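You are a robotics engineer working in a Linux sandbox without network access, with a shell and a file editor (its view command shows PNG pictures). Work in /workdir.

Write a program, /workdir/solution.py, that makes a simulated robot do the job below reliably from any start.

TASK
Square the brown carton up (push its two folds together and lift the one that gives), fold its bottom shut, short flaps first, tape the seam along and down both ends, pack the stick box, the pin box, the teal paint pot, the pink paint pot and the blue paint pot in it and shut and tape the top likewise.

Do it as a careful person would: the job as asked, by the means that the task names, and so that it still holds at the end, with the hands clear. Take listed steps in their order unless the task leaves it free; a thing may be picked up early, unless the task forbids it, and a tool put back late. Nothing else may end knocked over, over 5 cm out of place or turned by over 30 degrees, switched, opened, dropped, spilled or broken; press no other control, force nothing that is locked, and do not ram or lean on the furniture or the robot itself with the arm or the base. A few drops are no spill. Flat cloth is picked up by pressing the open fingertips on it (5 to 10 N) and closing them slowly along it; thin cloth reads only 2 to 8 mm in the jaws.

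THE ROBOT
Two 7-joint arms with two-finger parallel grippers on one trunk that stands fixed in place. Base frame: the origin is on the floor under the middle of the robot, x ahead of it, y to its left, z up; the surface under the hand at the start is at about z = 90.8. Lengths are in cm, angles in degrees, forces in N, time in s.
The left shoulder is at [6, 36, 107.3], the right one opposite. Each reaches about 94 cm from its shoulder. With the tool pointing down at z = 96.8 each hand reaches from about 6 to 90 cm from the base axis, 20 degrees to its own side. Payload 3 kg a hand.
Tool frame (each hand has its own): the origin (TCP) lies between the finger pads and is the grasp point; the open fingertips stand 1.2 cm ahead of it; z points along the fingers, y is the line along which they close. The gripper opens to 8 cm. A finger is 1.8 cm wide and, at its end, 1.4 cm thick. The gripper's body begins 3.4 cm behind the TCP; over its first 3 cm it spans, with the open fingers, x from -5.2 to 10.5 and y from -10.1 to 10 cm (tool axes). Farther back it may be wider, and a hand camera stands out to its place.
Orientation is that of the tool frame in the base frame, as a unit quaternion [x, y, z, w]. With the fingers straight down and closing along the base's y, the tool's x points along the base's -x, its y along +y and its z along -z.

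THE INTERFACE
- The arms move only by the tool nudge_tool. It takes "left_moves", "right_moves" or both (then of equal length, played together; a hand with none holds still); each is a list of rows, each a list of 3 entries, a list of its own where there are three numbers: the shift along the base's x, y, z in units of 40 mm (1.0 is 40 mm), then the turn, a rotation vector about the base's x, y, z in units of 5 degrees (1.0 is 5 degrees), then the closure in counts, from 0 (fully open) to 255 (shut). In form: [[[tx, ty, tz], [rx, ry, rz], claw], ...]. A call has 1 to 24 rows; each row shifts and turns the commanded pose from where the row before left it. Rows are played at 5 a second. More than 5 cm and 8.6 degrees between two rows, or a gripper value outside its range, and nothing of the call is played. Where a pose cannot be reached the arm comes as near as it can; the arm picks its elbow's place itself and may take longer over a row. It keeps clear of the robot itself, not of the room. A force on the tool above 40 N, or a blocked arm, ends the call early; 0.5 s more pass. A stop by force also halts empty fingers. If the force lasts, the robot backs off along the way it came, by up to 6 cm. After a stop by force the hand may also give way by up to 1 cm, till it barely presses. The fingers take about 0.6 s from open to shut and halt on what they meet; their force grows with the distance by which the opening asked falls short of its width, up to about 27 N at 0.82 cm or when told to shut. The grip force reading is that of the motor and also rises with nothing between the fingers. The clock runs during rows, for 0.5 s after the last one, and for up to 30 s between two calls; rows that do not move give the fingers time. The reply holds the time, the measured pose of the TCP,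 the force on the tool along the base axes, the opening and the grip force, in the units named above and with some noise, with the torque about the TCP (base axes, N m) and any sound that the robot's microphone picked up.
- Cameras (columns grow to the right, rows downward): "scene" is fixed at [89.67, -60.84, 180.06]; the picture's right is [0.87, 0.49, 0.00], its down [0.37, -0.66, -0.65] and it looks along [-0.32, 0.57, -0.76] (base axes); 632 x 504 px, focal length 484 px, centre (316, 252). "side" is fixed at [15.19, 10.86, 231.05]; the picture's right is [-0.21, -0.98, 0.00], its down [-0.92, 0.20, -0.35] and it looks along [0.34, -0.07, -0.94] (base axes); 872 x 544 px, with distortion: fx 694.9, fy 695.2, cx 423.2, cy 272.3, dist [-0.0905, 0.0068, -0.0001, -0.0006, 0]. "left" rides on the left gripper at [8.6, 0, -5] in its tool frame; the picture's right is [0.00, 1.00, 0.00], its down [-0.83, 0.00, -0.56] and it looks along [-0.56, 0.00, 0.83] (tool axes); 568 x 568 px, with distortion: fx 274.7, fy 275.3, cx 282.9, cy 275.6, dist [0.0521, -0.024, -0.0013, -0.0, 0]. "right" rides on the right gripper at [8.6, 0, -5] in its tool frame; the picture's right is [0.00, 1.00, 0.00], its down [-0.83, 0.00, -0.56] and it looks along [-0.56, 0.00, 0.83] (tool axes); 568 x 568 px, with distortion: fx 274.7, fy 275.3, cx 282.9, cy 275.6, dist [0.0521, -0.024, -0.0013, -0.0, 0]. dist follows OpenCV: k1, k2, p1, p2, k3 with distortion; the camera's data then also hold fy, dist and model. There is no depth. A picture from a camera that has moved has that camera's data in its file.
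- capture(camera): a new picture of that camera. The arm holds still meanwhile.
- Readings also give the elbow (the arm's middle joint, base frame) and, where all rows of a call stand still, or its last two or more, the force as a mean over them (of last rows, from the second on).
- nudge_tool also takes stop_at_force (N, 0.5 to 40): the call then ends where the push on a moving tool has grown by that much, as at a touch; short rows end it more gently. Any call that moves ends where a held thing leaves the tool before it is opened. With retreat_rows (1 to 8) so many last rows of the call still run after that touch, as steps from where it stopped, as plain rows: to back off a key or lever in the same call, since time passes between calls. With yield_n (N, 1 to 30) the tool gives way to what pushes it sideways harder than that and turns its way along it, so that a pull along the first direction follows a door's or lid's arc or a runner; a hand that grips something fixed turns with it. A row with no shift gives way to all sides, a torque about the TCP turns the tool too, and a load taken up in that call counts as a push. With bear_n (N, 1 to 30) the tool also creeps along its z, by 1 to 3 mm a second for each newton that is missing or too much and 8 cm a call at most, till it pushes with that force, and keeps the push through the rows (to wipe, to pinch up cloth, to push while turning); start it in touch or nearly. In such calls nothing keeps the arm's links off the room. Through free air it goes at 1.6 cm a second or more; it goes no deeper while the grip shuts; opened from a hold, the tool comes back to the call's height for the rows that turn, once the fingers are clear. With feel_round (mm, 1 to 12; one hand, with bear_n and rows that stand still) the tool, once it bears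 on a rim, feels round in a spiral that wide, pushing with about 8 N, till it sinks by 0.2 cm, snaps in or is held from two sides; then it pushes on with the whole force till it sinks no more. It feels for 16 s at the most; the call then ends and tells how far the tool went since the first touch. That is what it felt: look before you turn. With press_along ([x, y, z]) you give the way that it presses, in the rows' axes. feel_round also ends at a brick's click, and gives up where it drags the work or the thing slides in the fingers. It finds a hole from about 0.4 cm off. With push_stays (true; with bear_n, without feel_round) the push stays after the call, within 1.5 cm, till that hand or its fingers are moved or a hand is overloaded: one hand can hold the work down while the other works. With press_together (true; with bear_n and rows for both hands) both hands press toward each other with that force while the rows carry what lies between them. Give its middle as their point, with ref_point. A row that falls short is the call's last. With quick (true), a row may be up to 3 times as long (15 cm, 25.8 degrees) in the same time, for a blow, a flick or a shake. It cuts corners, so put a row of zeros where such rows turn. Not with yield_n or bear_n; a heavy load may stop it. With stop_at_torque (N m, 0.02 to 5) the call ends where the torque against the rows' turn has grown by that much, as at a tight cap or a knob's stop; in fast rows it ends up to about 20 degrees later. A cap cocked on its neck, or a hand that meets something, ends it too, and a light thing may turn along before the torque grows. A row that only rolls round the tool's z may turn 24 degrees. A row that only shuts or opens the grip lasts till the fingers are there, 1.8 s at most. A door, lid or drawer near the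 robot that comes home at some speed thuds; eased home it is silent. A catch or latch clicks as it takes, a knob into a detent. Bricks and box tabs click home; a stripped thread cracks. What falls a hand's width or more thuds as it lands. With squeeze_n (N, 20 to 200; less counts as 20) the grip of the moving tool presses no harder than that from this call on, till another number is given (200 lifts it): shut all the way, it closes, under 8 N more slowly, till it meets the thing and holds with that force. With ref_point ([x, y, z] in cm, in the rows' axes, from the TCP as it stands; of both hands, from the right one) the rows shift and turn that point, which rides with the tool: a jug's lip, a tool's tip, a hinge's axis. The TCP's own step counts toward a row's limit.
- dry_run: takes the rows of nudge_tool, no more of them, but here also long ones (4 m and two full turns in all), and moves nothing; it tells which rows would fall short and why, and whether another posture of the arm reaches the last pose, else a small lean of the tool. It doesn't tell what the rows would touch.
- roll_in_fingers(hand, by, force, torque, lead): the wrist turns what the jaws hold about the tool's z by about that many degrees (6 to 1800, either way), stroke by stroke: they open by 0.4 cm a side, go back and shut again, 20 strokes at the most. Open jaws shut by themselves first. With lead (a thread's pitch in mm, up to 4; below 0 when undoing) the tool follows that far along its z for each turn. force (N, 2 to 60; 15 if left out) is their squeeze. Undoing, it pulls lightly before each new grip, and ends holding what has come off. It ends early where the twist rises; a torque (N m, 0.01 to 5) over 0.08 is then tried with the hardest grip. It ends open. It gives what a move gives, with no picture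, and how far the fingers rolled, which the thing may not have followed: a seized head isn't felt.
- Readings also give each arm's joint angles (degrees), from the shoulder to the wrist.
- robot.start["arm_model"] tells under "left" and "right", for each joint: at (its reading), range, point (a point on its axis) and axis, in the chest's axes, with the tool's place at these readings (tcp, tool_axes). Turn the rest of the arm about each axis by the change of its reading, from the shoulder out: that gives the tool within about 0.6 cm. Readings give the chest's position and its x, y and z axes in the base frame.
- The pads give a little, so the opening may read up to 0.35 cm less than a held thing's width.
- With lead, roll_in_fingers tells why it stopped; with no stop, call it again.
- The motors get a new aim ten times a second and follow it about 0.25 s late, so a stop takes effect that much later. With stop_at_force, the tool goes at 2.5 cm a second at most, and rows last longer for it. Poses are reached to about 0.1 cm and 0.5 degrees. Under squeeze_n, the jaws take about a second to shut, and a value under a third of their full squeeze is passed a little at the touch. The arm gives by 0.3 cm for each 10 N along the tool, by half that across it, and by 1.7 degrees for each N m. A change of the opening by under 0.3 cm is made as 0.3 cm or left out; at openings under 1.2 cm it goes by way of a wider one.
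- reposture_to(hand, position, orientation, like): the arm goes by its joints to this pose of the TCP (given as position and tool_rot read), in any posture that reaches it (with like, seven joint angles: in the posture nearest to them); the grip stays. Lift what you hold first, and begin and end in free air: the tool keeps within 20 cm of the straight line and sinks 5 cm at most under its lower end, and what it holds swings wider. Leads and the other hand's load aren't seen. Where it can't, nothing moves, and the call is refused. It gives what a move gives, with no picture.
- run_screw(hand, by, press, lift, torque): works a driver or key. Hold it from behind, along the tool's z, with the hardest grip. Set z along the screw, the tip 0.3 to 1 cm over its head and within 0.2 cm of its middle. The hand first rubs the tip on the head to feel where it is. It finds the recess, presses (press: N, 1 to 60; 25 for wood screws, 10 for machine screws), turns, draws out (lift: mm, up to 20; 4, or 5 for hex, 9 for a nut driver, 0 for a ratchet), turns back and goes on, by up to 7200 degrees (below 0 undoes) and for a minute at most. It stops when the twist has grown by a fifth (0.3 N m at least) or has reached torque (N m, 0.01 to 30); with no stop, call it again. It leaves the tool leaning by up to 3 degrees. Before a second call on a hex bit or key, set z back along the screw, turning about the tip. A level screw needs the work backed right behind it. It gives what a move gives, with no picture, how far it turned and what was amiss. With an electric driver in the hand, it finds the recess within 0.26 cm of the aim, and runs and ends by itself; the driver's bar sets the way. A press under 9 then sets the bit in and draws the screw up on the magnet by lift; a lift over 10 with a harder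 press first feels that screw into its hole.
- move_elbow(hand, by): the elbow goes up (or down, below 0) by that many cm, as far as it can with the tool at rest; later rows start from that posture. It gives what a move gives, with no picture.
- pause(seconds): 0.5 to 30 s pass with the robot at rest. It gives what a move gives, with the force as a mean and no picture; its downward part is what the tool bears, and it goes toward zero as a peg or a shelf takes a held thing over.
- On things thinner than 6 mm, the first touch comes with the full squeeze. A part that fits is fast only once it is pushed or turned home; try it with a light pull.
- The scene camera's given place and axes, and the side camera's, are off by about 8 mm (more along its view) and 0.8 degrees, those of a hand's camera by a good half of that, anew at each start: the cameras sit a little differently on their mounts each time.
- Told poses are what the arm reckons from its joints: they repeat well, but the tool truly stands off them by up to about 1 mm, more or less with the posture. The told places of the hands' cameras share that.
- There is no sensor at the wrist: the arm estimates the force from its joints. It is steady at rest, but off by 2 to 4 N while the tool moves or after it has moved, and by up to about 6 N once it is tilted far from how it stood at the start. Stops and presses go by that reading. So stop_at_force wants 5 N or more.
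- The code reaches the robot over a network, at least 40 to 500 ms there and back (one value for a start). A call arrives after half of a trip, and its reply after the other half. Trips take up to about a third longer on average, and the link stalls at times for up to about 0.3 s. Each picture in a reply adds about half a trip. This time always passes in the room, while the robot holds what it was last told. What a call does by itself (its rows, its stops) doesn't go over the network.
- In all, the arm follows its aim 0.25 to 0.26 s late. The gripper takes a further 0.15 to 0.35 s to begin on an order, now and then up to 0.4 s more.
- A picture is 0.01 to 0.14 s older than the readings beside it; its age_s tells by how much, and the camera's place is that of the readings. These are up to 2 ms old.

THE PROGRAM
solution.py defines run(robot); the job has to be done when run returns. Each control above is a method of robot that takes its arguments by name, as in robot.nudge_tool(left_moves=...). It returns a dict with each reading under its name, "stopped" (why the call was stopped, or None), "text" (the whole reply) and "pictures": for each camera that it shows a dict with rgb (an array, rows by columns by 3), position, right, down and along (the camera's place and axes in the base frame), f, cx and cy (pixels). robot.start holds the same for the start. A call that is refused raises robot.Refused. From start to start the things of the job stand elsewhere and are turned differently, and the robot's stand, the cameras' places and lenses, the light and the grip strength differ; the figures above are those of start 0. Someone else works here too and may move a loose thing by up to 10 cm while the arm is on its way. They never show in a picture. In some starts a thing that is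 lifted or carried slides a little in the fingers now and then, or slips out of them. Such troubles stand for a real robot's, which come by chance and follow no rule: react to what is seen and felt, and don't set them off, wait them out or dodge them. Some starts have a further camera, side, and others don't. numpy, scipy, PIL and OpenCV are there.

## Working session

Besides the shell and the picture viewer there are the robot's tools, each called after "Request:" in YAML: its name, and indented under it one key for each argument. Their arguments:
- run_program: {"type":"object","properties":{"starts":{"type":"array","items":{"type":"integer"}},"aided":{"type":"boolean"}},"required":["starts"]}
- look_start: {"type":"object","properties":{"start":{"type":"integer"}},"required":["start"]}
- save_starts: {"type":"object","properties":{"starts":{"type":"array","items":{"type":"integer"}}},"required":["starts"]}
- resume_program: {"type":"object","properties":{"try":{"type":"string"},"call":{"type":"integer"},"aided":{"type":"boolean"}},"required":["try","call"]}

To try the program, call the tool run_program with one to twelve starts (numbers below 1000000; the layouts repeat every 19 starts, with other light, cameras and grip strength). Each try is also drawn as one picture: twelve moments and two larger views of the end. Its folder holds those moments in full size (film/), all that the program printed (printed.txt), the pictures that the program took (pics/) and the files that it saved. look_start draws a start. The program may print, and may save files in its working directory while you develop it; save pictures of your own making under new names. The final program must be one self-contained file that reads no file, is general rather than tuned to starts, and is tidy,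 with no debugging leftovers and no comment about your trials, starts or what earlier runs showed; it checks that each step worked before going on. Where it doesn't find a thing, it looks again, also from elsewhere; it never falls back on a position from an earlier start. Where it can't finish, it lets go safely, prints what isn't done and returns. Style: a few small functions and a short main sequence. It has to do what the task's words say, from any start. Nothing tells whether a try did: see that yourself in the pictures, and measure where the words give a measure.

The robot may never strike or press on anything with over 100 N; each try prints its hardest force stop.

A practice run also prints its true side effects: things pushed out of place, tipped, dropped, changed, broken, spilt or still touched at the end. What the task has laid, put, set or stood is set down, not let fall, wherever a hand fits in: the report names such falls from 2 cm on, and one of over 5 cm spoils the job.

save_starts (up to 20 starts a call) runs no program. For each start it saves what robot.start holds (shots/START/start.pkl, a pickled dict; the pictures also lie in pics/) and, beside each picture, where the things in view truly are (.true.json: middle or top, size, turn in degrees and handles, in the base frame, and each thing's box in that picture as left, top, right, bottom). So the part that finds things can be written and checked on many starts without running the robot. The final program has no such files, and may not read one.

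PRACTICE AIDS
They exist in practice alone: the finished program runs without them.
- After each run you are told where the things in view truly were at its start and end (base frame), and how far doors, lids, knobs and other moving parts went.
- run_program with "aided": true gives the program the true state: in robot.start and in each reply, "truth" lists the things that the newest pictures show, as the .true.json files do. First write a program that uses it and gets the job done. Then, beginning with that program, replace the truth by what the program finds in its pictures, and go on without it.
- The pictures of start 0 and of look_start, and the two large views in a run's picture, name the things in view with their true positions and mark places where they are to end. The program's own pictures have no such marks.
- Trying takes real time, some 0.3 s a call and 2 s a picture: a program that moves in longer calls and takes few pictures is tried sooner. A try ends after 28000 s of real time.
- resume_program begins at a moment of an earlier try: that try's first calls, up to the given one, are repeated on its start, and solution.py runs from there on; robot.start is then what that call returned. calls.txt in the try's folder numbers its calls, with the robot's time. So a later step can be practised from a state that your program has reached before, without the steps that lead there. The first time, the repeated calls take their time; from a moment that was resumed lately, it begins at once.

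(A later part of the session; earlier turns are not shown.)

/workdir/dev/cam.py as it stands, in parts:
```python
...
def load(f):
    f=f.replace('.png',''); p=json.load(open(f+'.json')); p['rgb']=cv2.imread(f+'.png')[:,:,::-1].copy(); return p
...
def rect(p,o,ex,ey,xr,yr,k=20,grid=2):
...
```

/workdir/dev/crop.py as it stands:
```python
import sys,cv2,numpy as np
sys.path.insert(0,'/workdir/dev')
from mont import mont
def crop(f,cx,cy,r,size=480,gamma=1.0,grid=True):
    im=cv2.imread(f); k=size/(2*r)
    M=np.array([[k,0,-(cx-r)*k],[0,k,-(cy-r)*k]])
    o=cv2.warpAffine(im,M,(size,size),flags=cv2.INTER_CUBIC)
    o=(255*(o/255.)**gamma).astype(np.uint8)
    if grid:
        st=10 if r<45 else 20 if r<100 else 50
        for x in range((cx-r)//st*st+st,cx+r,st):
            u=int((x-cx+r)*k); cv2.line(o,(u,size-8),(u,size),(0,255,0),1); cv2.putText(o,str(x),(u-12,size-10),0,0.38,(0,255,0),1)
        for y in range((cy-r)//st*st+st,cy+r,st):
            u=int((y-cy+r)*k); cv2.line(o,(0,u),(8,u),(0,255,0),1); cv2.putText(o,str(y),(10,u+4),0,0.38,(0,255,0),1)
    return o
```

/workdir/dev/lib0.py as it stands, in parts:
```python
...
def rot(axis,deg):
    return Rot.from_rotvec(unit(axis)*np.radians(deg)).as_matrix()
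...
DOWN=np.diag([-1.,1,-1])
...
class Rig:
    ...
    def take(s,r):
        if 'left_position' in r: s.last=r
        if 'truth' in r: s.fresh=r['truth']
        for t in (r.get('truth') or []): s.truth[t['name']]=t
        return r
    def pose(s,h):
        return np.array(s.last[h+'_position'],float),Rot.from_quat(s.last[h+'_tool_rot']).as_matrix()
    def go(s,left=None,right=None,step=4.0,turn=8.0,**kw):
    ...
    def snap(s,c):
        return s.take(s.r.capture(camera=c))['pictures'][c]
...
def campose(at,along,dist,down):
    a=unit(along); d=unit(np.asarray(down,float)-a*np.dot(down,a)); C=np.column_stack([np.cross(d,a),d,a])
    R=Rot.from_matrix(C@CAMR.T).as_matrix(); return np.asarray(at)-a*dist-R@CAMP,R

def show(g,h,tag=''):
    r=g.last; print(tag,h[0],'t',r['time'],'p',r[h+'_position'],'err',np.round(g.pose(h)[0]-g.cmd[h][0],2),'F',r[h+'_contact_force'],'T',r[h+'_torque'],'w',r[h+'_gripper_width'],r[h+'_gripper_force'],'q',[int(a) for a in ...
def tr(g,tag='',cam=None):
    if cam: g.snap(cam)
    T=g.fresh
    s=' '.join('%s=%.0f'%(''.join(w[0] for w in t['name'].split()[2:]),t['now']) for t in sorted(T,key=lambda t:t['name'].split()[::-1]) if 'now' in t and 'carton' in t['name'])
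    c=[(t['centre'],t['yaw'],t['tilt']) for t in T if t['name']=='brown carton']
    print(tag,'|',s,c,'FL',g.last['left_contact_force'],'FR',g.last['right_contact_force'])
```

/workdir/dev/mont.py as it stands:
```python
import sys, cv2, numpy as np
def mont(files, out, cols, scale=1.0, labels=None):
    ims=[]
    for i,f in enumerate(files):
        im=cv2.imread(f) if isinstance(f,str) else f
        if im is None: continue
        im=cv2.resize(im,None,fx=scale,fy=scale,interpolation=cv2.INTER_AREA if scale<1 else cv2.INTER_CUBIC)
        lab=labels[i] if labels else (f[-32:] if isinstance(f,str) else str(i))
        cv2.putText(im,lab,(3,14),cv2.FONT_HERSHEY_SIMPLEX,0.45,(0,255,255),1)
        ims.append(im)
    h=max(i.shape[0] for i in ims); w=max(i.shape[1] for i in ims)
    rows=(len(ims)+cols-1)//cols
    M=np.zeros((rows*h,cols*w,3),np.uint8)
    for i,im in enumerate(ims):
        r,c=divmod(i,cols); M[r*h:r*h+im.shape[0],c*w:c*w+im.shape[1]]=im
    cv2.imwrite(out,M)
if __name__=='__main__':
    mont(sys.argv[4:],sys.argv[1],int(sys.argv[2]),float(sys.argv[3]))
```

View /workdir/view/a.png

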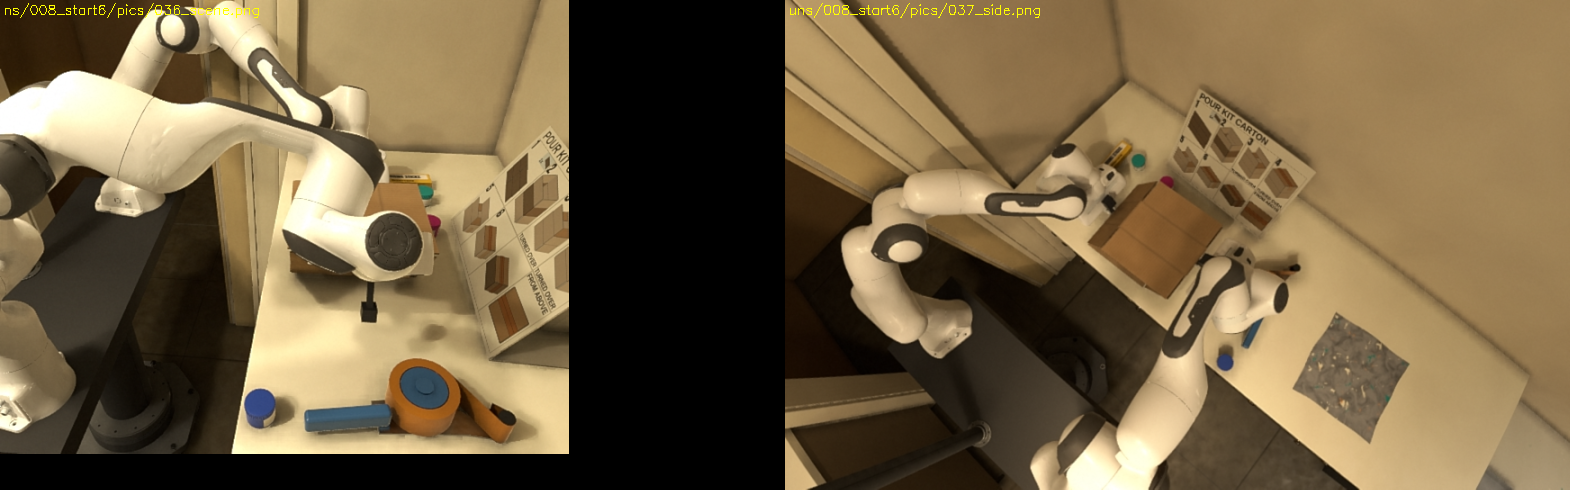

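Request:
resume_program:
  try: "008_start6"
  call: 24
  aided: true

```text
start 6: the program ran to its end; ended at 55 s after 9 calls; force stops 0; side effects: none; picture: runs/009_start6/film.png
truly, at the start (base frame, cm): brown carton middle [71.6, -4.2, 92.2], turned -90.0 degrees; stick box middle [86.7, 21.0, 93.4], turned 1.0 degrees; brown carton inside top [67.1, -4.2, 100.8], turned -90.0 degrees; pin box middle [69.1, 33.3, 93.8], turned -5.0 degrees; teal paint pot middle [91.1, 13.1, 94.0], turned -58.0 degrees; pink paint pot middle [90.3, 0.0, 94.0], turned -87.0 degrees; blue paint pot middle [55.0, -49.4, 94.0], turned 129.0 degrees; brown carton right bottom flap middle [62.6, -24.7, 92.5], turned to -0.0 degrees (shut 90.0, open 0.0); brown carton back bottom flap middle [62.2, -21.2, 93.2], turned to 0.0 degrees (shut 90.0, open 0.0); brown carton right wall middle [71.6, -24.8, 92.5], turned to 2.0 degrees (shut 90.0, open 0.0); brown carton back wall middle [71.6, -21.2, 93.2], turned to 178.0 degrees (shut 90.0, open 0.0); brown carton right top flap middle [80.6, -24.7, 92.5], turned to -0.0 degrees (shut 90.0, open 0.0); brown carton back top flap middle [80.9, -21.2, 93.2], turned to 0.0 degrees (shut 90.0, open 0.0); blue tape gun middle [76.9, -47.7, 94.9], turned 8.0 degrees; brown carton front bottom flap middle [62.2, -4.2, 92.2], turned to 0.0 degrees (shut 90.0, open 0.0); brown carton left bottom flap middle [62.6, -0.7, 92.9], turned to 0.0 degrees (shut 90.0, open 0.0)
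truly, at the end (base frame, cm): brown carton middle [71.5, -3.9, 92.2], turned -90.0 degrees; stick box middle [86.7, 21.0, 93.4], turned 1.0 degrees; brown carton inside top [67.1, -3.9, 100.8], turned -90.0 degrees; pin box middle [69.1, 33.3, 93.8], turned -5.0 degrees; teal paint pot middle [91.1, 13.1, 94.0], turned -58.0 degrees; pink paint pot middle [90.3, 0.0, 94.0], turned -87.0 degrees; blue paint pot middle [55.0, -49.4, 94.0], turned 129.0 degrees; brown carton left wall middle [71.5, 0.1, 95.4], turned to 19.6 degrees (shut 90.0, open 0.0); brown carton left top flap middle [80.5, 0.2, 95.4], turned to 0.0 degrees (shut 90.0, open 0.0); brown carton left bottom flap middle [62.5, 0.1, 95.4], turned to 0.0 degrees (shut 90.0, open 0.0); brown carton front top flap middle [80.9, -3.9, 92.2], turned to 0.1 degrees (shut 90.0, open 0.0); brown carton front bottom flap middle [62.1, -4.0, 92.2], turned to 0.1 degrees (shut 90.0, open 0.0); brown carton back wall middle [71.6, -19.9, 98.3], turned to 160.4 degrees (shut 90.0, open 0.0); brown carton right wall middle [71.6, -24.0, 95.0], turned to 19.6 degrees (shut 90.0, open 0.0); brown carton back bottom flap middle [62.2, -20.0, 98.3], turned to 0.1 degrees (shut 90.0, open 0.0); brown carton back top flap middle [81.0, -19.9, 98.3], turned to 0.0 degrees (shut 90.0, open 0.0)
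truly, parts that move: brown carton right bottom flap turns from 90 (shut) to 0 (open) degrees: -0 at the start, -0 to -0 on the way, -0 at the end; brown carton back bottom flap turns from 90 (shut) to 0 (open) degrees: 0 at the start, 0 to 0.1 on the way, 0.1 at the end; brown carton right wall turns from 90 (shut) to 0 (open) degrees: 2 at the start, 2 to 83.2 on the way, 19.6 at the end; brown carton back wall turns from 90 (shut) to 0 (open) degrees: 178 at the start, 96.8 to 178 on the way, 160.4 at the end; brown carton right top flap turns from 90 (shut) to 0 (open) degrees: -0 at the start, -0 to -0 on the way, 0 at the end; brown carton back top flap turns from 90 (shut) to 0 (open) degrees: 0 at the start, 0 to 0 on the way, 0 at the end; brown carton front bottom flap turns from 90 (shut) to 0 (open) degrees: 0 at the start, 0 to 0.1 on the way, 0.1 at the end; brown carton left bottom flap turns from 90 (shut) to 0 (open) degrees: 0 at the start, 0 to 0 on the way, 0 at the end
back1 | bbf=0 lbf=0 rbf=-0 btf=0 ltf=0 rtf=0 bw=103 lw=77 rw=77 [([71.5, -4.1, 92.2], -90.0, 0)] FL [-0.4, 0.1, 0.3] FR [0.3, -2.4, -2.2]
back2 | bbf=0 lbf=0 rbf=-0 btf=0 ltf=0 rtf=0 bw=110 lw=70 rw=70 [([71.5, -4.0, 92.2], -90.0, 0)] FL [-0.4, 0.4, 0.3] FR [3.2, -2.1, -1.9]
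back3 | bbf=0 fbf=0 lbf=0 btf=0 ftf=0 ltf=0 bw=160 lw=20 rw=20 [([71.5, -3.9, 92.2], -90.0, 0)] FL [-0.5, -0.4, 0.1] FR [3.0, -1.4, -1.8]
back4 | bbf=0 fbf=0 lbf=0 btf=0 ftf=0 ltf=0 bw=160 lw=20 rw=20 [([71.5, -3.9, 92.2], -90.0, 0)] FL [-0.5, -0.4, 0.1] FR [2.2, -2.6, -1.8]
back6 | bbf=0 fbf=0 lbf=0 btf=0 ftf=0 ltf=0 bw=160 lw=20 rw=20 [([71.5, -3.9, 92.2], -90.0, 0)] FL [-0.5, -0.5, 0.1] FR [1.0, -1.1, -1.9]
back8 | bbf=0 fbf=0 lbf=0 btf=0 ftf=0 ltf=0 bw=160 lw=20 rw=20 [([71.5, -3.9, 92.2], -90.0, 0)] FL [-0.4, -0.4, 0.4] FR [1.9, -1.1, -1.8]
back10 | bbf=0 fbf=0 lbf=0 btf=0 ftf=0 ltf=0 bw=160 lw=20 rw=20 [([71.5, -3.9, 92.2], -90.0, 0)] FL [-0.4, -0.7, 0.5] FR [1.8, -2.4, -0.8]
10s | bbf=0 fbf=0 lbf=0 btf=0 ftf=0 ltf=0 bw=160 lw=20 rw=20 [([71.5, -3.9, 92.2], -90.0, 0)] FL [-0.4, -0.6, 0.5] FR [1.8, -2.7, -0.6]
```

```bash
cd /workdir
cat >> dev/lib0.py <<'E'
A=np.array
def grip(g,h,c,n=5,**kw):
    g.claw[h]=c
    return g.take(g.r.nudge_tool(**{h+'_moves':[[[0,0,0],[0,0,0],c]]*n},**kw))
def thing(g,n):
    for t in g.fresh:
        if n in t['name']: print({k:v for k,v in t.items() if k!='box'})
E
cat > dev/t.py <<'E'
def run(robot):
    g=Rig(robot)
    G=rot(Z,8); o=A([67.9,-50.7,94.9]); p=o+G@[4.5,0,0]
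    g.go(right=(p+8*Z,G@DOWN,80)); g.go(right=(p,G@DOWN),step=2); g.go(right=(p+(p-g.pose('right')[0]),G@DOWN))
    g.take(robot.pause(seconds=1)); show(g,'right','before'); g.snap('right')
    grip(g,'right',255); show(g,'right'); thing(g,'gun')
    g.go(right=(p+6*Z,G@DOWN),step=1); g.take(robot.pause(seconds=1)); show(g,'right'); g.snap('scene'); g.snap('right'); thing(g,'gun')
    g.go(right=(A([65,-40,118]),DOWN),step=2); thing(g,'gun')
    V=rot(Y,90)@DOWN; print(V)
    g.snap('scene')
E
cat dev/lib0.py dev/t.py > solution.py
```

```text
(no output)
```

Request:
run_program:
  starts: [6]
  aided: true

```text
start 6: the program ran to its end; ended at 18 s after 12 calls; force stops 0; side effects: kit gun is still touched; picture: runs/010_start6/film.png
truly, at the start (base frame, cm): brown carton middle [71.6, -4.2, 92.2], turned -90.0 degrees; stick box middle [86.7, 21.0, 93.4], turned 1.0 degrees; brown carton inside top [67.1, -4.2, 100.8], turned -90.0 degrees; pin box middle [69.1, 33.3, 93.8], turned -5.0 degrees; teal paint pot middle [91.1, 13.1, 94.0], turned -58.0 degrees; pink paint pot middle [90.3, 0.0, 94.0], turned -87.0 degrees; blue paint pot middle [55.0, -49.4, 94.0], turned 129.0 degrees; brown carton right bottom flap middle [62.6, -24.7, 92.5], turned to -0.0 degrees (shut 90.0, open 0.0); brown carton back bottom flap middle [62.2, -21.2, 93.2], turned to 0.0 degrees (shut 90.0, open 0.0); brown carton right wall middle [71.6, -24.8, 92.5], turned to 2.0 degrees (shut 90.0, open 0.0); brown carton back wall middle [71.6, -21.2, 93.2], turned to 178.0 degrees (shut 90.0, open 0.0); brown carton right top flap middle [80.6, -24.7, 92.5], turned to -0.0 degrees (shut 90.0, open 0.0); brown carton back top flap middle [80.9,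 -21.2, 93.2], turned to 0.0 degrees (shut 90.0, open 0.0); blue tape gun middle [76.9, -47.7, 94.9], turned 8.0 degrees; brown carton front bottom flap middle [62.2, -4.2, 92.2], turned to 0.0 degrees (shut 90.0, open 0.0); brown carton left bottom flap middle [62.6, -0.7, 92.9], turned to 0.0 degrees (shut 90.0, open 0.0)
truly, at the end (base frame, cm): brown carton middle [71.6, -4.2, 92.2], turned -90.0 degrees; stick box middle [86.7, 21.0, 93.4], turned 1.0 degrees; brown carton inside top [67.1, -4.2, 100.8], turned -90.0 degrees; pin box middle [69.1, 33.3, 93.8], turned -5.0 degrees; teal paint pot middle [91.1, 13.1, 94.0], turned -58.0 degrees; pink paint pot middle [90.3, 0.0, 94.0], turned -87.0 degrees; blue paint pot middle [55.0, -49.4, 94.0], turned 129.0 degrees; blue tape gun middle [69.9, -38.2, 117.9], turned 0.0 degrees; brown carton right bottom flap middle [62.6, -24.7, 92.5], turned to -0.0 degrees (shut 90.0, open 0.0); brown carton right wall middle [71.6, -24.8, 92.5], turned to 2.0 degrees (shut 90.0, open 0.0); brown carton back bottom flap middle [62.2, -21.2, 93.2], turned to 0.0 degrees (shut 90.0, open 0.0); brown carton back wall middle [71.6, -21.2, 93.2], turned to 178.0 degrees (shut 90.0, open 0.0); brown carton right top flap middle [80.6, -24.7, 92.5], turned to -0.0 degrees (shut 90.0, open 0.0); brown carton back top flap middle [80.9, -21.2, 93.2], turned to 0.0 degrees (shut 90.0, open 0.0); brown carton left bottom flap middle [62.6, -0.7, 92.9], turned to 0.0 degrees (shut 90.0, open 0.0); brown carton left wall middle [71.6, -0.7, 92.9], turned to 2.0 degrees (shut 90.0, open 0.0)
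truly, parts that move: brown carton right bottom flap turns from 90 (shut) to 0 (open) degrees: -0 at the start, -0 to -0 on the way, -0 at the end; brown carton back bottom flap turns from 90 (shut) to 0 (open) degrees: 0 at the start, 0 to 0 on the way, 0 at the end; brown carton right wall turns from 90 (shut) to 0 (open) degrees: 2 at the start, 2 to 2 on the way, 2 at the end; brown carton back wall turns from 90 (shut) to 0 (open) degrees: 178 at the start, 178 to 178 on the way, 178 at the end; brown carton right top flap turns from 90 (shut) to 0 (open) degrees: -0 at the start, -0 to -0 on the way, -0 at the end; brown carton back top flap turns from 90 (shut) to 0 (open) degrees: 0 at the start, 0 to 0 on the way, 0 at the end; brown carton front bottom flap turns from 90 (shut) to 0 (open) degrees: 0 at the start, 0 to 0 on the way, 0 at the end; brown carton left bottom flap turns from 90 (shut) to 0 (open) degrees: 0 at the start, 0 to 0 on the way, 0 at the end
before r t 6.8 p [72.41, -50.08, 94.89] err [ 0.12  0.01 -0.02] F [1.2, -0.8, -1.6] T [-0.01, 0.09, 0.0] w 5.5 0.0 q [-8, 29, -4, 95, 2, 55, -21]
 r t 9.6 p [72.32, -50.05, 94.87] err [ 0.03  0.04 -0.04] F [-2.0, 0.8, 3.2] T [0.15, 0.22, 0.25] w 2.21 28.2 q [-8, 29, -4, 95, 2, 55, -21]
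{'name': 'blue tape gun', 'centre': [76.9, -47.7, 94.9], 'size': [30.7, 12.5, 5.8], 'yaw': 8.0, 'tilt': 0, 'foot_top_z': [92.0, 97.8], 'handles': [[67.9, -50.7, 94.9]]}
 r t 13.3 p [72.37, -50.08, 100.9] err [ 0.01 -0.01  0.  ] F [0.4, 1.0, -5.3] T [-0.33, 0.35, 0.01] w 2.21 27.8 q [-8, 26, -4, 91, 2, 62, -21]
{'name': 'blue tape gun', 'centre': [76.9, -47.7, 100.9], 'size': [30.7, 12.5, 5.8], 'yaw': 8.0, 'tilt': 0, 'foot_top_z': [98.0, 103.9], 'handles': [[67.9, -50.7, 100.9]]}
{'name': 'blue tape gun', 'centre': [69.9, -38.2, 117.9], 'size': [30.7, 12.5, 5.8], 'yaw': 0.0, 'tilt': 0, 'foot_top_z': [114.9, 120.8], 'handles': [[60.5, -39.9, 117.9]]}
[[-2.22044605e-16  0.00000000e+00 -1.00000000e+00]
 [ 0.00000000e+00  1.00000000e+00  0.00000000e+00]
 [ 1.00000000e+00  0.00000000e+00 -2.22044605e-16]]
```

```bash
cd /workdir
cat >> dev/lib0.py <<'E'
ROLLER=A([18.9,-3.25,0])
def gunpose(p,s,t):
    c,n=np.cos(np.radians(t)),np.sin(np.radians(t))
    gx=-Z*c-s*n; gy=-s*c+Z*n; G=np.column_stack([gx,gy,np.cross(gx,gy)])
    return A(p)-G@ROLLER,G@DOWN
E
cat > dev/t.py <<'E'
def run(robot):
    g=Rig(robot)
    g.go(right=(A([65,-30,120]),rot(Z,-90)@DOWN),left=(A([70,2,105]),rot(Z,-90)@DOWN,255))
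    g.go(right=gunpose([76,-22,100],-X,10),left=(A([70,2,95]),rot(X,-15)@rot(Z,-90)@DOWN)); show(g,'right')
    g.go(left=(A([70,2,93.8]),g.cmd['left'][1]),step=.3); show(g,'left')
    g.go(right=gunpose([76,-22,95.2],-X,10),step=1); show(g,'right');  g.snap('left'); thing(g,'gun')
    for z in (94.8,94.5,94.2,94.0):
        g.go(right=gunpose([76,-22,z],-X,10),step=1); show(g,'right',z)
    thing(g,'gun'); g.snap('left')
    for x in (75,73,70,67):
        g.go(right=gunpose([x,-22,94.0],-X,10),step=.5); show(g,'right',x)
    thing(g,'gun'); g.snap('left')
    g.go(right=gunpose([65,-22,97],-X,10),step=.5); show(g,'right','up'); g.snap('left'); print([t['name'] for t in g.fresh])
    g.go(right=gunpose([66,-22,96],-X,10),step=.5); show(g,'right','back'); g.snap('left')
    g.go(right=gunpose([60,-22,96],-X,10),step=.5); show(g,'right','on'); g.snap('left')
    g.snap('scene')
E
cat dev/lib0.py dev/t.py > solution.py
```

```text
(no output)
```

Request:
resume_program:
  try: "010_start6"
  call: 11
  aided: true

```text
start 6: the program ran to its end; ended at 48 s after 22 calls; force stops 0; side effects: kit carton left is still touched; kit gun is still touched; picture: runs/011_start6/film.png
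truly, at the start (base frame, cm): brown carton middle [71.6, -4.2, 92.2], turned -90.0 degrees; stick box middle [86.7, 21.0, 93.4], turned 1.0 degrees; brown carton inside top [67.1, -4.2, 100.8], turned -90.0 degrees; pin box middle [69.1, 33.3, 93.8], turned -5.0 degrees; teal paint pot middle [91.1, 13.1, 94.0], turned -58.0 degrees; pink paint pot middle [90.3, 0.0, 94.0], turned -87.0 degrees; blue paint pot middle [55.0, -49.4, 94.0], turned 129.0 degrees; brown carton right bottom flap middle [62.6, -24.7, 92.5], turned to -0.0 degrees (shut 90.0, open 0.0); brown carton back bottom flap middle [62.2, -21.2, 93.2], turned to 0.0 degrees (shut 90.0, open 0.0); brown carton right wall middle [71.6, -24.8, 92.5], turned to 2.0 degrees (shut 90.0, open 0.0); brown carton back wall middle [71.6, -21.2, 93.2], turned to 178.0 degrees (shut 90.0, open 0.0); brown carton right top flap middle [80.6, -24.7, 92.5], turned to -0.0 degrees (shut 90.0, open 0.0); brown carton back top flap middle [80.9, -21.2, 93.2], turned to 0.0 degrees (shut 90.0, open 0.0); blue tape gun middle [76.9, -47.7, 94.9], turned 8.0 degrees; brown carton front bottom flap middle [62.2, -4.2, 92.2], turned to 0.0 degrees (shut 90.0, open 0.0); brown carton left bottom flap middle [62.6, -0.7, 92.9], turned to 0.0 degrees (shut 90.0, open 0.0)
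truly, at the end (base frame, cm): brown carton middle [71.6, -4.3, 92.2], turned -90.0 degrees; stick box middle [86.7, 21.0, 93.4], turned 1.0 degrees; brown carton inside top [67.1, -4.2, 100.8], turned -90.0 degrees; pin box middle [69.1, 33.3, 93.8], turned -5.0 degrees; teal paint pot middle [91.1, 13.1, 94.0], turned -58.0 degrees; pink paint pot middle [90.3, 0.0, 94.0], turned -87.0 degrees; blue paint pot middle [55.0, -49.4, 94.0], turned 129.0 degrees; brown carton left wall middle [71.6, -0.7, 92.9], turned to 2.0 degrees (shut 90.0, open 0.0); blue tape gun middle [62.5, -22.0, 110.9], turned 3.0 degrees; brown carton left bottom flap middle [62.6, -0.7, 92.9], turned to 0.0 degrees (shut 90.0, open 0.0); brown carton front bottom flap middle [62.2, -4.2, 92.2], turned to 0.0 degrees (shut 90.0, open 0.0); brown carton left top flap middle [80.6, -0.8, 92.9], turned to 0.0 degrees (shut 90.0, open 0.0); brown carton front top flap middle [81.0, -4.3, 92.2], turned to 0.0 degrees (shut 90.0, open 0.0); brown carton back bottom flap middle [62.2, -21.2, 93.2], turned to 0.0 degrees (shut 90.0, open 0.0); brown carton right bottom flap middle [62.6, -24.7, 92.5], turned to -0.0 degrees (shut 90.0, open 0.0); brown carton back wall middle [71.6, -21.2, 93.2], turned to 178.0 degrees (shut 90.0, open 0.0)
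truly, parts that move: brown carton right bottom flap turns from 90 (shut) to 0 (open) degrees: -0 at the start, -0 to -0 on the way, -0 at the end; brown carton back bottom flap turns from 90 (shut) to 0 (open) degrees: 0 at the start, 0 to 0 on the way, 0 at the end; brown carton right wall turns from 90 (shut) to 0 (open) degrees: 2 at the start, 2 to 2 on the way, 2 at the end; brown carton back wall turns from 90 (shut) to 0 (open) degrees: 178 at the start, 178 to 178 on the way, 178 at the end; brown carton right top flap turns from 90 (shut) to 0 (open) degrees: -0 at the start, -0 to -0 on the way, -0 at the end; brown carton back top flap turns from 90 (shut) to 0 (open) degrees: 0 at the start, 0 to 0 on the way, 0 at the end; brown carton front bottom flap turns from 90 (shut) to 0 (open) degrees: 0 at the start, 0 to 0 on the way, 0 at the end; brown carton left bottom flap turns from 90 (shut) to 0 (open) degrees: 0 at the start, 0 to 0 on the way, 0 at the end
'blue tape gun', 'centre': [78.5, -22.0, 110.0], 'size': [30.7, 12.5, 5.8], 'yaw': 3.0, 'tilt': 91, 'foot_top_z': [93.8, 126.2], 'handles': [[75.1, -22.1, 118.9]]}
94.8 r t 28.5 p [75.88, -22.08, 114.1] err [-0.04 -0.08  0.12] F [1.6, -3.5, -5.1] T [-0.03, 0.31, 0.16] w 2.21 28.1 q [-12, 34, 9, 83, 83, 92, 52]
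94.5 r t 29.5 p [75.95, -22.08, 113.8] err [ 0.03 -0.08  0.12] F [2.6, -3.3, -3.5] T [0.03, 0.35, 0.06] w 2.21 28.1 q [-12, 34, 9, 83, 82, 92, 52]
94.2 r t 30.5 p [75.9, -22.02, 113.77] err [-0.02 -0.02  0.39] F [2.5, -4.3, 3.5] T [-0.01, 0.3, 0.06] w 2.21 27.9 q [-12, 34, 9, 83, 82, 92, 51]
94.0 r t 31.4 p [75.86, -22.04, 113.77] err [-0.06 -0.04  0.59] F [1.4, -3.9, 5.9] T [0.04, 0.41, 0.02] w 2.21 27.8 q [-12, 34, 9, 83, 82, 92, 51]
{'name': 'blue tape gun', 'centre': [78.4, -22.0, 109.4], 'size': [30.7, 12.5, 5.8], 'yaw': 3.0, 'tilt': 91, 'foot_top_z': [93.1, 125.6], 'handles': [[75.0, -22.1, 118.3]]}
75 r t 33.0 p [74.93, -22.04, 113.79] err [ 0.01 -0.04  0.61] F [2.2, -2.2, 5.4] T [0.2, 0.01, -0.26] w 2.21 27.7 q [-13, 32, 9, 86, 83, 92, 50]
73 r t 34.6 p [72.92, -22.03, 113.79] err [ 0.   -0.03  0.61] F [4.7, -2.6, 5.5] T [-0.01, -0.04, 0.42] w 2.21 28.2 q [-13, 29, 9, 91, 83, 92, 48]
70 r t 36.6 p [69.97, -22.05, 113.79] err [ 0.05 -0.05  0.61] F [3.5, -3.5, 6.0] T [0.21, -0.04, 0.13] w 2.21 28.3 q [-14, 24, 9, 99, 83, 92, 45]
67 r t 38.5 p [67.02, -22.05, 113.8] err [ 0.1  -0.05  0.62] F [4.0, -3.0, 7.1] T [0.12, -0.04, 0.0] w 2.21 28.7 q [-15, 19, 9, 106, 83, 93, 43]
{'name': 'blue tape gun', 'centre': [69.6, -22.0, 109.4], 'size': [30.7, 12.5, 5.8], 'yaw': 2.0, 'tilt': 90, 'foot_top_z': [93.1, 125.7], 'handles': [[66.2, -22.1, 118.2]]}
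up r t 41.3 p [64.92, -22.07, 116.27] err [ 0.   -0.07  0.09] F [2.5, -3.2, -6.1] T [0.15, 0.32, 0.03] w 2.21 28.4 q [-15, 14, 9, 110, 84, 94, 45]
['brown carton', 'stick box', 'brown carton inside', 'pin box', 'teal paint pot', 'pink paint pot', 'blue paint pot', 'brown carton left wall', 'blue tape gun', 'brown carton left bottom flap', 'brown carton front bottom flap', 'brown carton left top flap', 'brown carton front top flap', 'wide side unit top drawer', 'brown carton back bottom flap', 'brown carton back wall']
back r t 43.2 p [65.94, -22.04, 115.27] err [ 0.02 -0.04  0.09] F [1.6, -3.3, -5.3] T [-0.04, 0.06, 0.07] w 2.21 28.0 q [-15, 16, 9, 108, 84, 93, 45]
on r t 46.8 p [59.93, -22.05, 115.35] err [ 0.01 -0.05  0.17] F [2.6, -2.6, -6.3] T [0.29, 0.28, 0.0] w 2.21 28.4 q [-16, 6, 8, 120, 84, 95, 42]
```

```bash
cd /workdir; cat > dev/last.sh <<'E'
# usage: last.sh N cols scale [cam]
d=$(ls -d /workdir/runs/*/ | tail -1); python3 /workdir/dev/mont.py /workdir/view/a.png $2 $3 $(ls $d/pics/*$4.png | tail -$1)
E
sh dev/last.sh 7 4 0.85; head -5 $(ls -d runs/*/ | tail -1)printed.txt
```

```text
 r t 23.6 p [75.98, -22.04, 119.27] err [ 0.06 -0.04  0.09] F [1.6, -3.3, -6.3] T [0.13, 0.21, -0.16] w 2.21 28.0 q [-12, 31, 9, 81, 83, 92, 57]
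 l t 25.4 p [70.02, 2.07, 94.27] err [0.02 0.07 0.47] F [-2.0, 0.4, 9.2] T [-0.02, 0.16, -0.06] w 0.0 21.9 q [7, 37, 22, 89, 0, 48, -65]
 r t 27.1 p [75.91, -22.07, 114.43] err [-0.01 -0.07  0.05] F [2.0, -3.0, -6.0] T [0.14, 0.21, -0.07] w 2.21 28.1 q [-12, 34, 9, 83, 83, 92, 52]
{'name': 'blue tape gun', 'centre': [78.5, -22.0, 110.0], 'size': [30.7, 12.5, 5.8], 'yaw': 3.0, 'tilt': 91, 'foot_top_z': [93.8, 126.2], 'handles': [[75.1, -22.1, 118.9]]}
94.8 r t 28.5 p [75.88, -22.08, 114.1] err [-0.04 -0.08  0.12] F [1.6, -3.5, -5.1] T [-0.03, 0.31, 0.16] w 2.21 28.1 q [-12, 34, 9, 83, 83, 92, 52]
```

View /workdir/view/a.png

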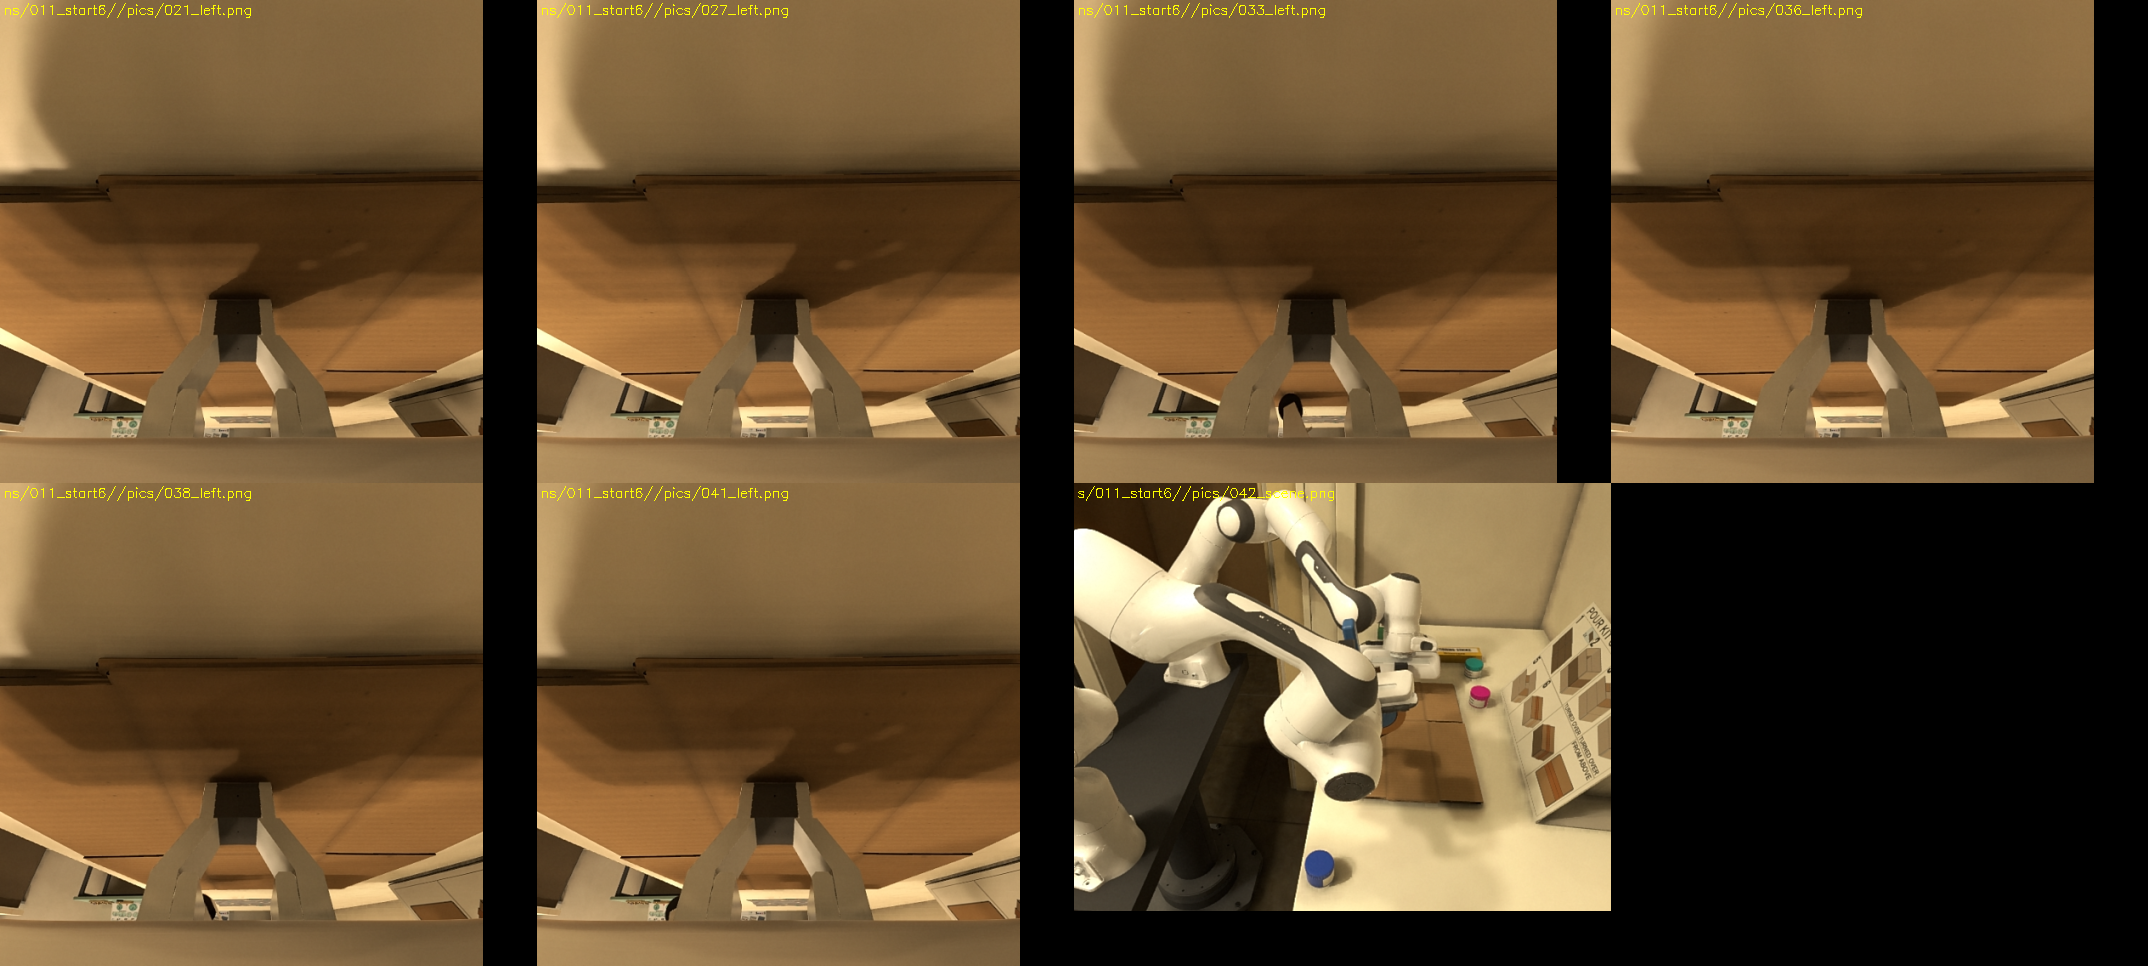

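```bash
cd /workdir; tail -1 runs/011_start6/calls.txt; cat > dev/t.py <<'E'
def run(robot):
    g=Rig(robot)
    def mv(p,t,st=.5):
        r=g.go(right=gunpose(p,-X,t),step=st); show(g,'right',(p,t))
        x=[l for l in r['text'].split('\n') if not l.startswith(('left_','right_','chest','time','right joints'))]
        if x: print(x)
    g.go(left=(A([70,2,105]),g.cmd['left'][1]))
    g.go(left=campose([70,-22,95],[0,-1,-0.45],27,[0,0,1])); g.snap('left')
    mv([68,-22,96],-35,2); g.snap('left')
    mv([68,-22,94.1],-35); g.snap('left')
    mv([66,-22,94.1],-35)
    mv([61,-22,94.1],-35); g.snap('left'); tr(g)
    mv([61,-22,98],-35); g.snap('left'); tr(g)
    mv([61,-22,104],-10); g.snap('left'); tr(g)
E
cat dev/lib0.py dev/t.py > solution.py
```

```text
33 47.4 s capture
```

Request:
resume_program:
  try: "011_start6"
  call: 31
  aided: true

```text
start 6: the program ran to its end; ended at 70 s after 15 calls; force stops 0; side effects: kit gun is still touched; picture: runs/012_start6/film.png
truly, at the start (base frame, cm): brown carton middle [71.6, -4.2, 92.2], turned -90.0 degrees; stick box middle [86.7, 21.0, 93.4], turned 1.0 degrees; brown carton inside top [67.1, -4.2, 100.8], turned -90.0 degrees; pin box middle [69.1, 33.3, 93.8], turned -5.0 degrees; teal paint pot middle [91.1, 13.1, 94.0], turned -58.0 degrees; pink paint pot middle [90.3, 0.0, 94.0], turned -87.0 degrees; blue paint pot middle [55.0, -49.4, 94.0], turned 129.0 degrees; brown carton right bottom flap middle [62.6, -24.7, 92.5], turned to -0.0 degrees (shut 90.0, open 0.0); brown carton back bottom flap middle [62.2, -21.2, 93.2], turned to 0.0 degrees (shut 90.0, open 0.0); brown carton right wall middle [71.6, -24.8, 92.5], turned to 2.0 degrees (shut 90.0, open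 0.0); brown carton back wall middle [71.6, -21.2, 93.2], turned to 178.0 degrees (shut 90.0, open 0.0); brown carton right top flap middle [80.6, -24.7, 92.5], turned to -0.0 degrees (shut 90.0, open 0.0); brown carton back top flap middle [80.9, -21.2, 93.2], turned to 0.0 degrees (shut 90.0, open 0.0); blue tape gun middle [76.9, -47.7, 94.9], turned 8.0 degrees; brown carton front bottom flap middle [62.2, -4.2, 92.2], turned to 0.0 degrees (shut 90.0, open 0.0); brown carton left bottom flap middle [62.6, -0.7, 92.9], turned to 0.0 degrees (shut 90.0, open 0.0)
truly, at the end (base frame, cm): stick box middle [86.7, 21.0, 93.4], turned 1.0 degrees; brown carton inside top [67.1, -4.2, 100.8], turned -90.0 degrees; pin box middle [69.1, 33.3, 93.8], turned -5.0 degrees; teal paint pot middle [91.1, 13.1, 94.0], turned -58.0 degrees; pink paint pot middle [90.3, 0.0, 94.0], turned -87.0 degrees; blue paint pot middle [55.0, -49.4, 94.0], turned 129.0 degrees; blue tape gun middle [68.4, -22.1, 116.9], turned 176.0 degrees; brown carton left wall middle [71.6, -0.7, 92.9], turned to 2.0 degrees (shut 90.0, open 0.0); brown carton front bottom flap middle [62.2, -4.2, 92.2], turned to 0.0 degrees (shut 90.0, open 0.0); brown carton left bottom flap middle [62.6, -0.7, 92.9], turned to 0.0 degrees (shut 90.0, open 0.0); brown carton front top flap middle [81.0, -4.3, 92.2], turned to 0.0 degrees (shut 90.0, open 0.0); brown carton left top flap middle [80.6, -0.7, 92.9], turned to 0.0 degrees (shut 90.0, open 0.0); brown carton back wall middle [71.6, -21.2, 93.2], turned to 178.0 degrees (shut 90.0, open 0.0); brown carton back bottom flap middle [62.2, -21.2, 93.1], turned to 0.4 degrees (shut 90.0, open 0.0); brown carton back top flap middle [80.9, -21.2, 93.2],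 turned to 0.0 degrees (shut 90.0, open 0.0); brown carton right wall middle [71.6, -24.8, 92.5], turned to 2.0 degrees (shut 90.0, open 0.0)
truly, parts that move: brown carton right bottom flap turns from 90 (shut) to 0 (open) degrees: -0 at the start, -0 to -0 on the way, -0 at the end; brown carton back bottom flap turns from 90 (shut) to 0 (open) degrees: 0 at the start, 0 to 0.4 on the way, 0.4 at the end; brown carton right wall turns from 90 (shut) to 0 (open) degrees: 2 at the start, 2 to 2 on the way, 2 at the end; brown carton back wall turns from 90 (shut) to 0 (open) degrees: 178 at the start, 178 to 178 on the way, 178 at the end; brown carton right top flap turns from 90 (shut) to 0 (open) degrees: -0 at the start, -0 to -0 on the way, -0 at the end; brown carton back top flap turns from 90 (shut) to 0 (open) degrees: 0 at the start, 0 to 0 on the way, 0 at the end; brown carton front bottom flap turns from 90 (shut) to 0 (open) degrees: 0 at the start, 0 to 0 on the way, 0 at the end; brown carton left bottom flap turns from 90 (shut) to 0 (open) degrees: 0 at the start, 0 to 0 on the way, 0 at the end
([68, -22, 96], -35) r t 53.3 p [81.52, -22.05, 109.57] err [ 0.02 -0.05 -0.05] F [0.8, -1.6, -5.9] T [0.22, 0.0, -0.08] w 2.21 28.2 q [-11, 50, 9, 64, 81, 92, 100]
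([68, -22, 94.1], -35) r t 55.3 p [81.58, -22.07, 107.76] err [ 0.08 -0.07  0.04] F [2.1, -4.0, -0.4] T [0.1, 0.74, 0.02] w 2.19 28.1 q [-11, 51, 9, 64, 81, 92, 100]
([66, -22, 94.1], -35) r t 57.3 p [79.52, -22.08, 107.72] err [ 0.02 -0.08  0.  ] F [2.7, -1.6, -1.5] T [0.33, 0.48, -0.14] w 2.19 27.6 q [-11, 46, 9, 72, 81, 91, 97]
([61, -22, 94.1], -35) r t 60.1 p [74.51, -22.09, 107.74] err [ 0.01 -0.09  0.02] F [2.2, -4.4, -1.1] T [0.37, 0.59, -0.11] w 2.19 28.1 q [-11, 36, 7, 88, 83, 92, 91]
 | fbf=0 lbf=0 btf=0 ftf=0 ltf=0 rtf=-0 bw=178 lw=2 rw=2 [] FL [0.3, 0.2, 0.0] FR [2.2, -4.4, -1.1]
([61, -22, 98], -35) r t 62.9 p [74.59, -22.11, 111.51] err [ 0.09 -0.11 -0.11] F [1.7, -2.8, -7.5] T [0.26, -0.02, -0.14] w 2.21 27.9 q [-12, 33, 7, 87, 83, 92, 93]
 | fbf=0 lbf=0 btf=0 ftf=0 ltf=0 rtf=-0 bw=178 lw=2 rw=2 [] FL [0.3, 0.2, -0.1] FR [1.7, -2.8, -7.5]
([61, -22, 104], -10) r t 70.0 p [67.5, -22.13, 121.97] err [ 0.02 -0.13 -0.08] F [2.2, -4.1, -6.7] T [0.17, 0.0, -0.2] w 2.21 28.4 q [-14, 15, 8, 101, 85, 95, 73]
 | bbf=0 fbf=0 lbf=0 btf=0 ftf=0 ltf=0 bw=178 lw=2 rw=2 [] FL [0.7, -0.5, 0.2] FR [2.2, -4.1, -6.7]
```

```bash
cd /workdir; cat > dev/lastc.py <<'E'
# lastc.py N cols size cam cx cy r [rot]
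import sys,glob; sys.path.insert(0,'/workdir/dev')
from cam import *
a=sys.argv; d=sorted(glob.glob('/workdir/runs/*/'))[-1]
fs=sorted(glob.glob(d+'pics/*'+a[4]+'.png'))[-int(a[1]):]
ims=[crop(f,int(a[5]),int(a[6]),int(a[7]),int(a[3]),.8,False) for f in fs]
if len(a)>8: ims=[cv2.rotate(i,cv2.ROTATE_180) for i in ims]
mont(ims,'/workdir/view/a.png',int(a[2]),labels=[f.split('/')[-1] for f in fs])
E
python3 dev/lastc.py 6 3 420 left 284 310 160 r
```

```text
(no output)
```

View /workdir/view/a.png

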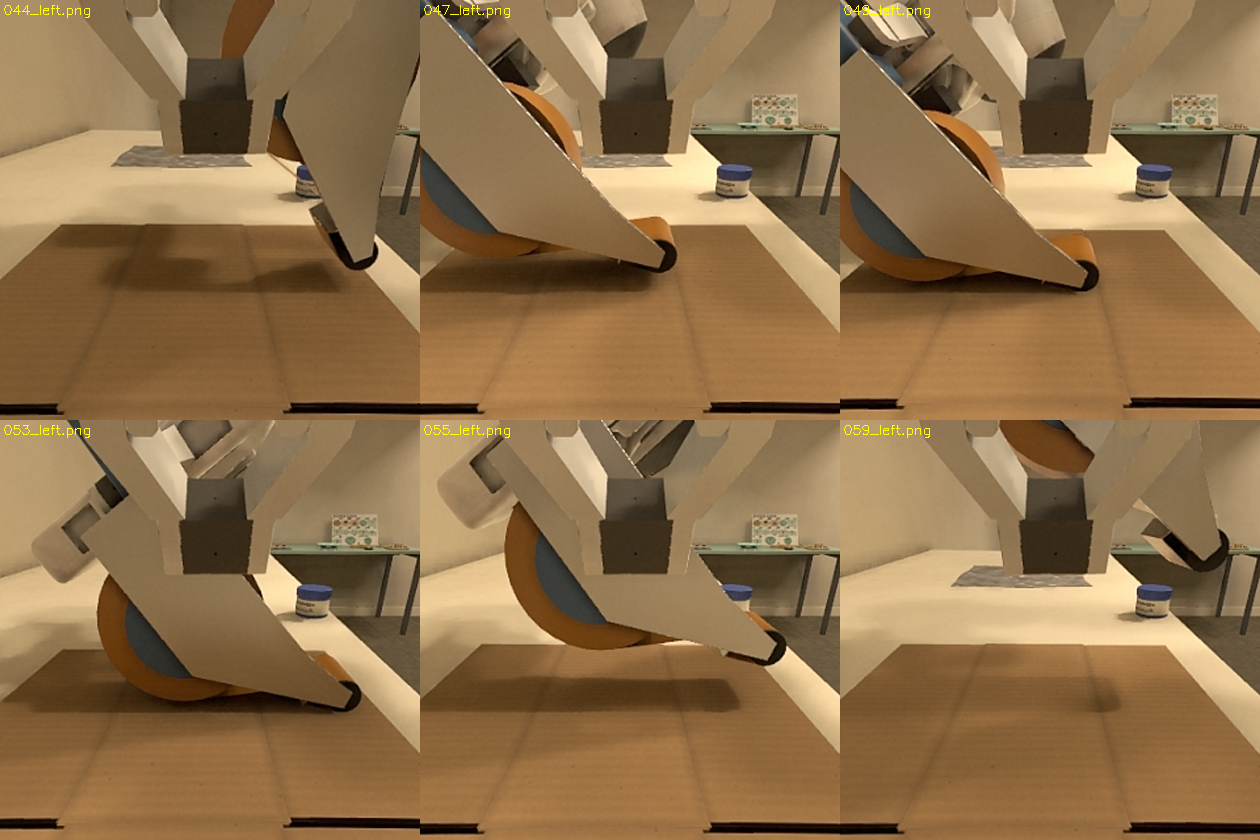

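```bash
cd /workdir
python3 - <<'E'
import sys,glob; sys.path.insert(0,'dev')
from cam import *
ims=[]
for s in range(19):
    T={}
    for f in glob.glob(f'shots/{s}/pics/*.true.json'):
        for t in json.load(open(f))['things']: T[t['name']]=t
    z=T['pin box']['foot_top_z'][0]
    p=load(f'shots/{s}/pics/000_side')
    im=rect(p,[0,0,z],[0,-1,0],[1,0,0],(-80,70),(25,125),2.6,0)
    for x in range(40,125,10):
        for y in range(-60,80,10): cv2.circle(im,(int((80-y)*2.6),int((125-x)*2.6)),2 if (x==60 and y==0) else 0,(0,255,0),-1)
    ims.append(im)
mont(ims,'view/a.png',5)
E
```

```text
(no output)
```

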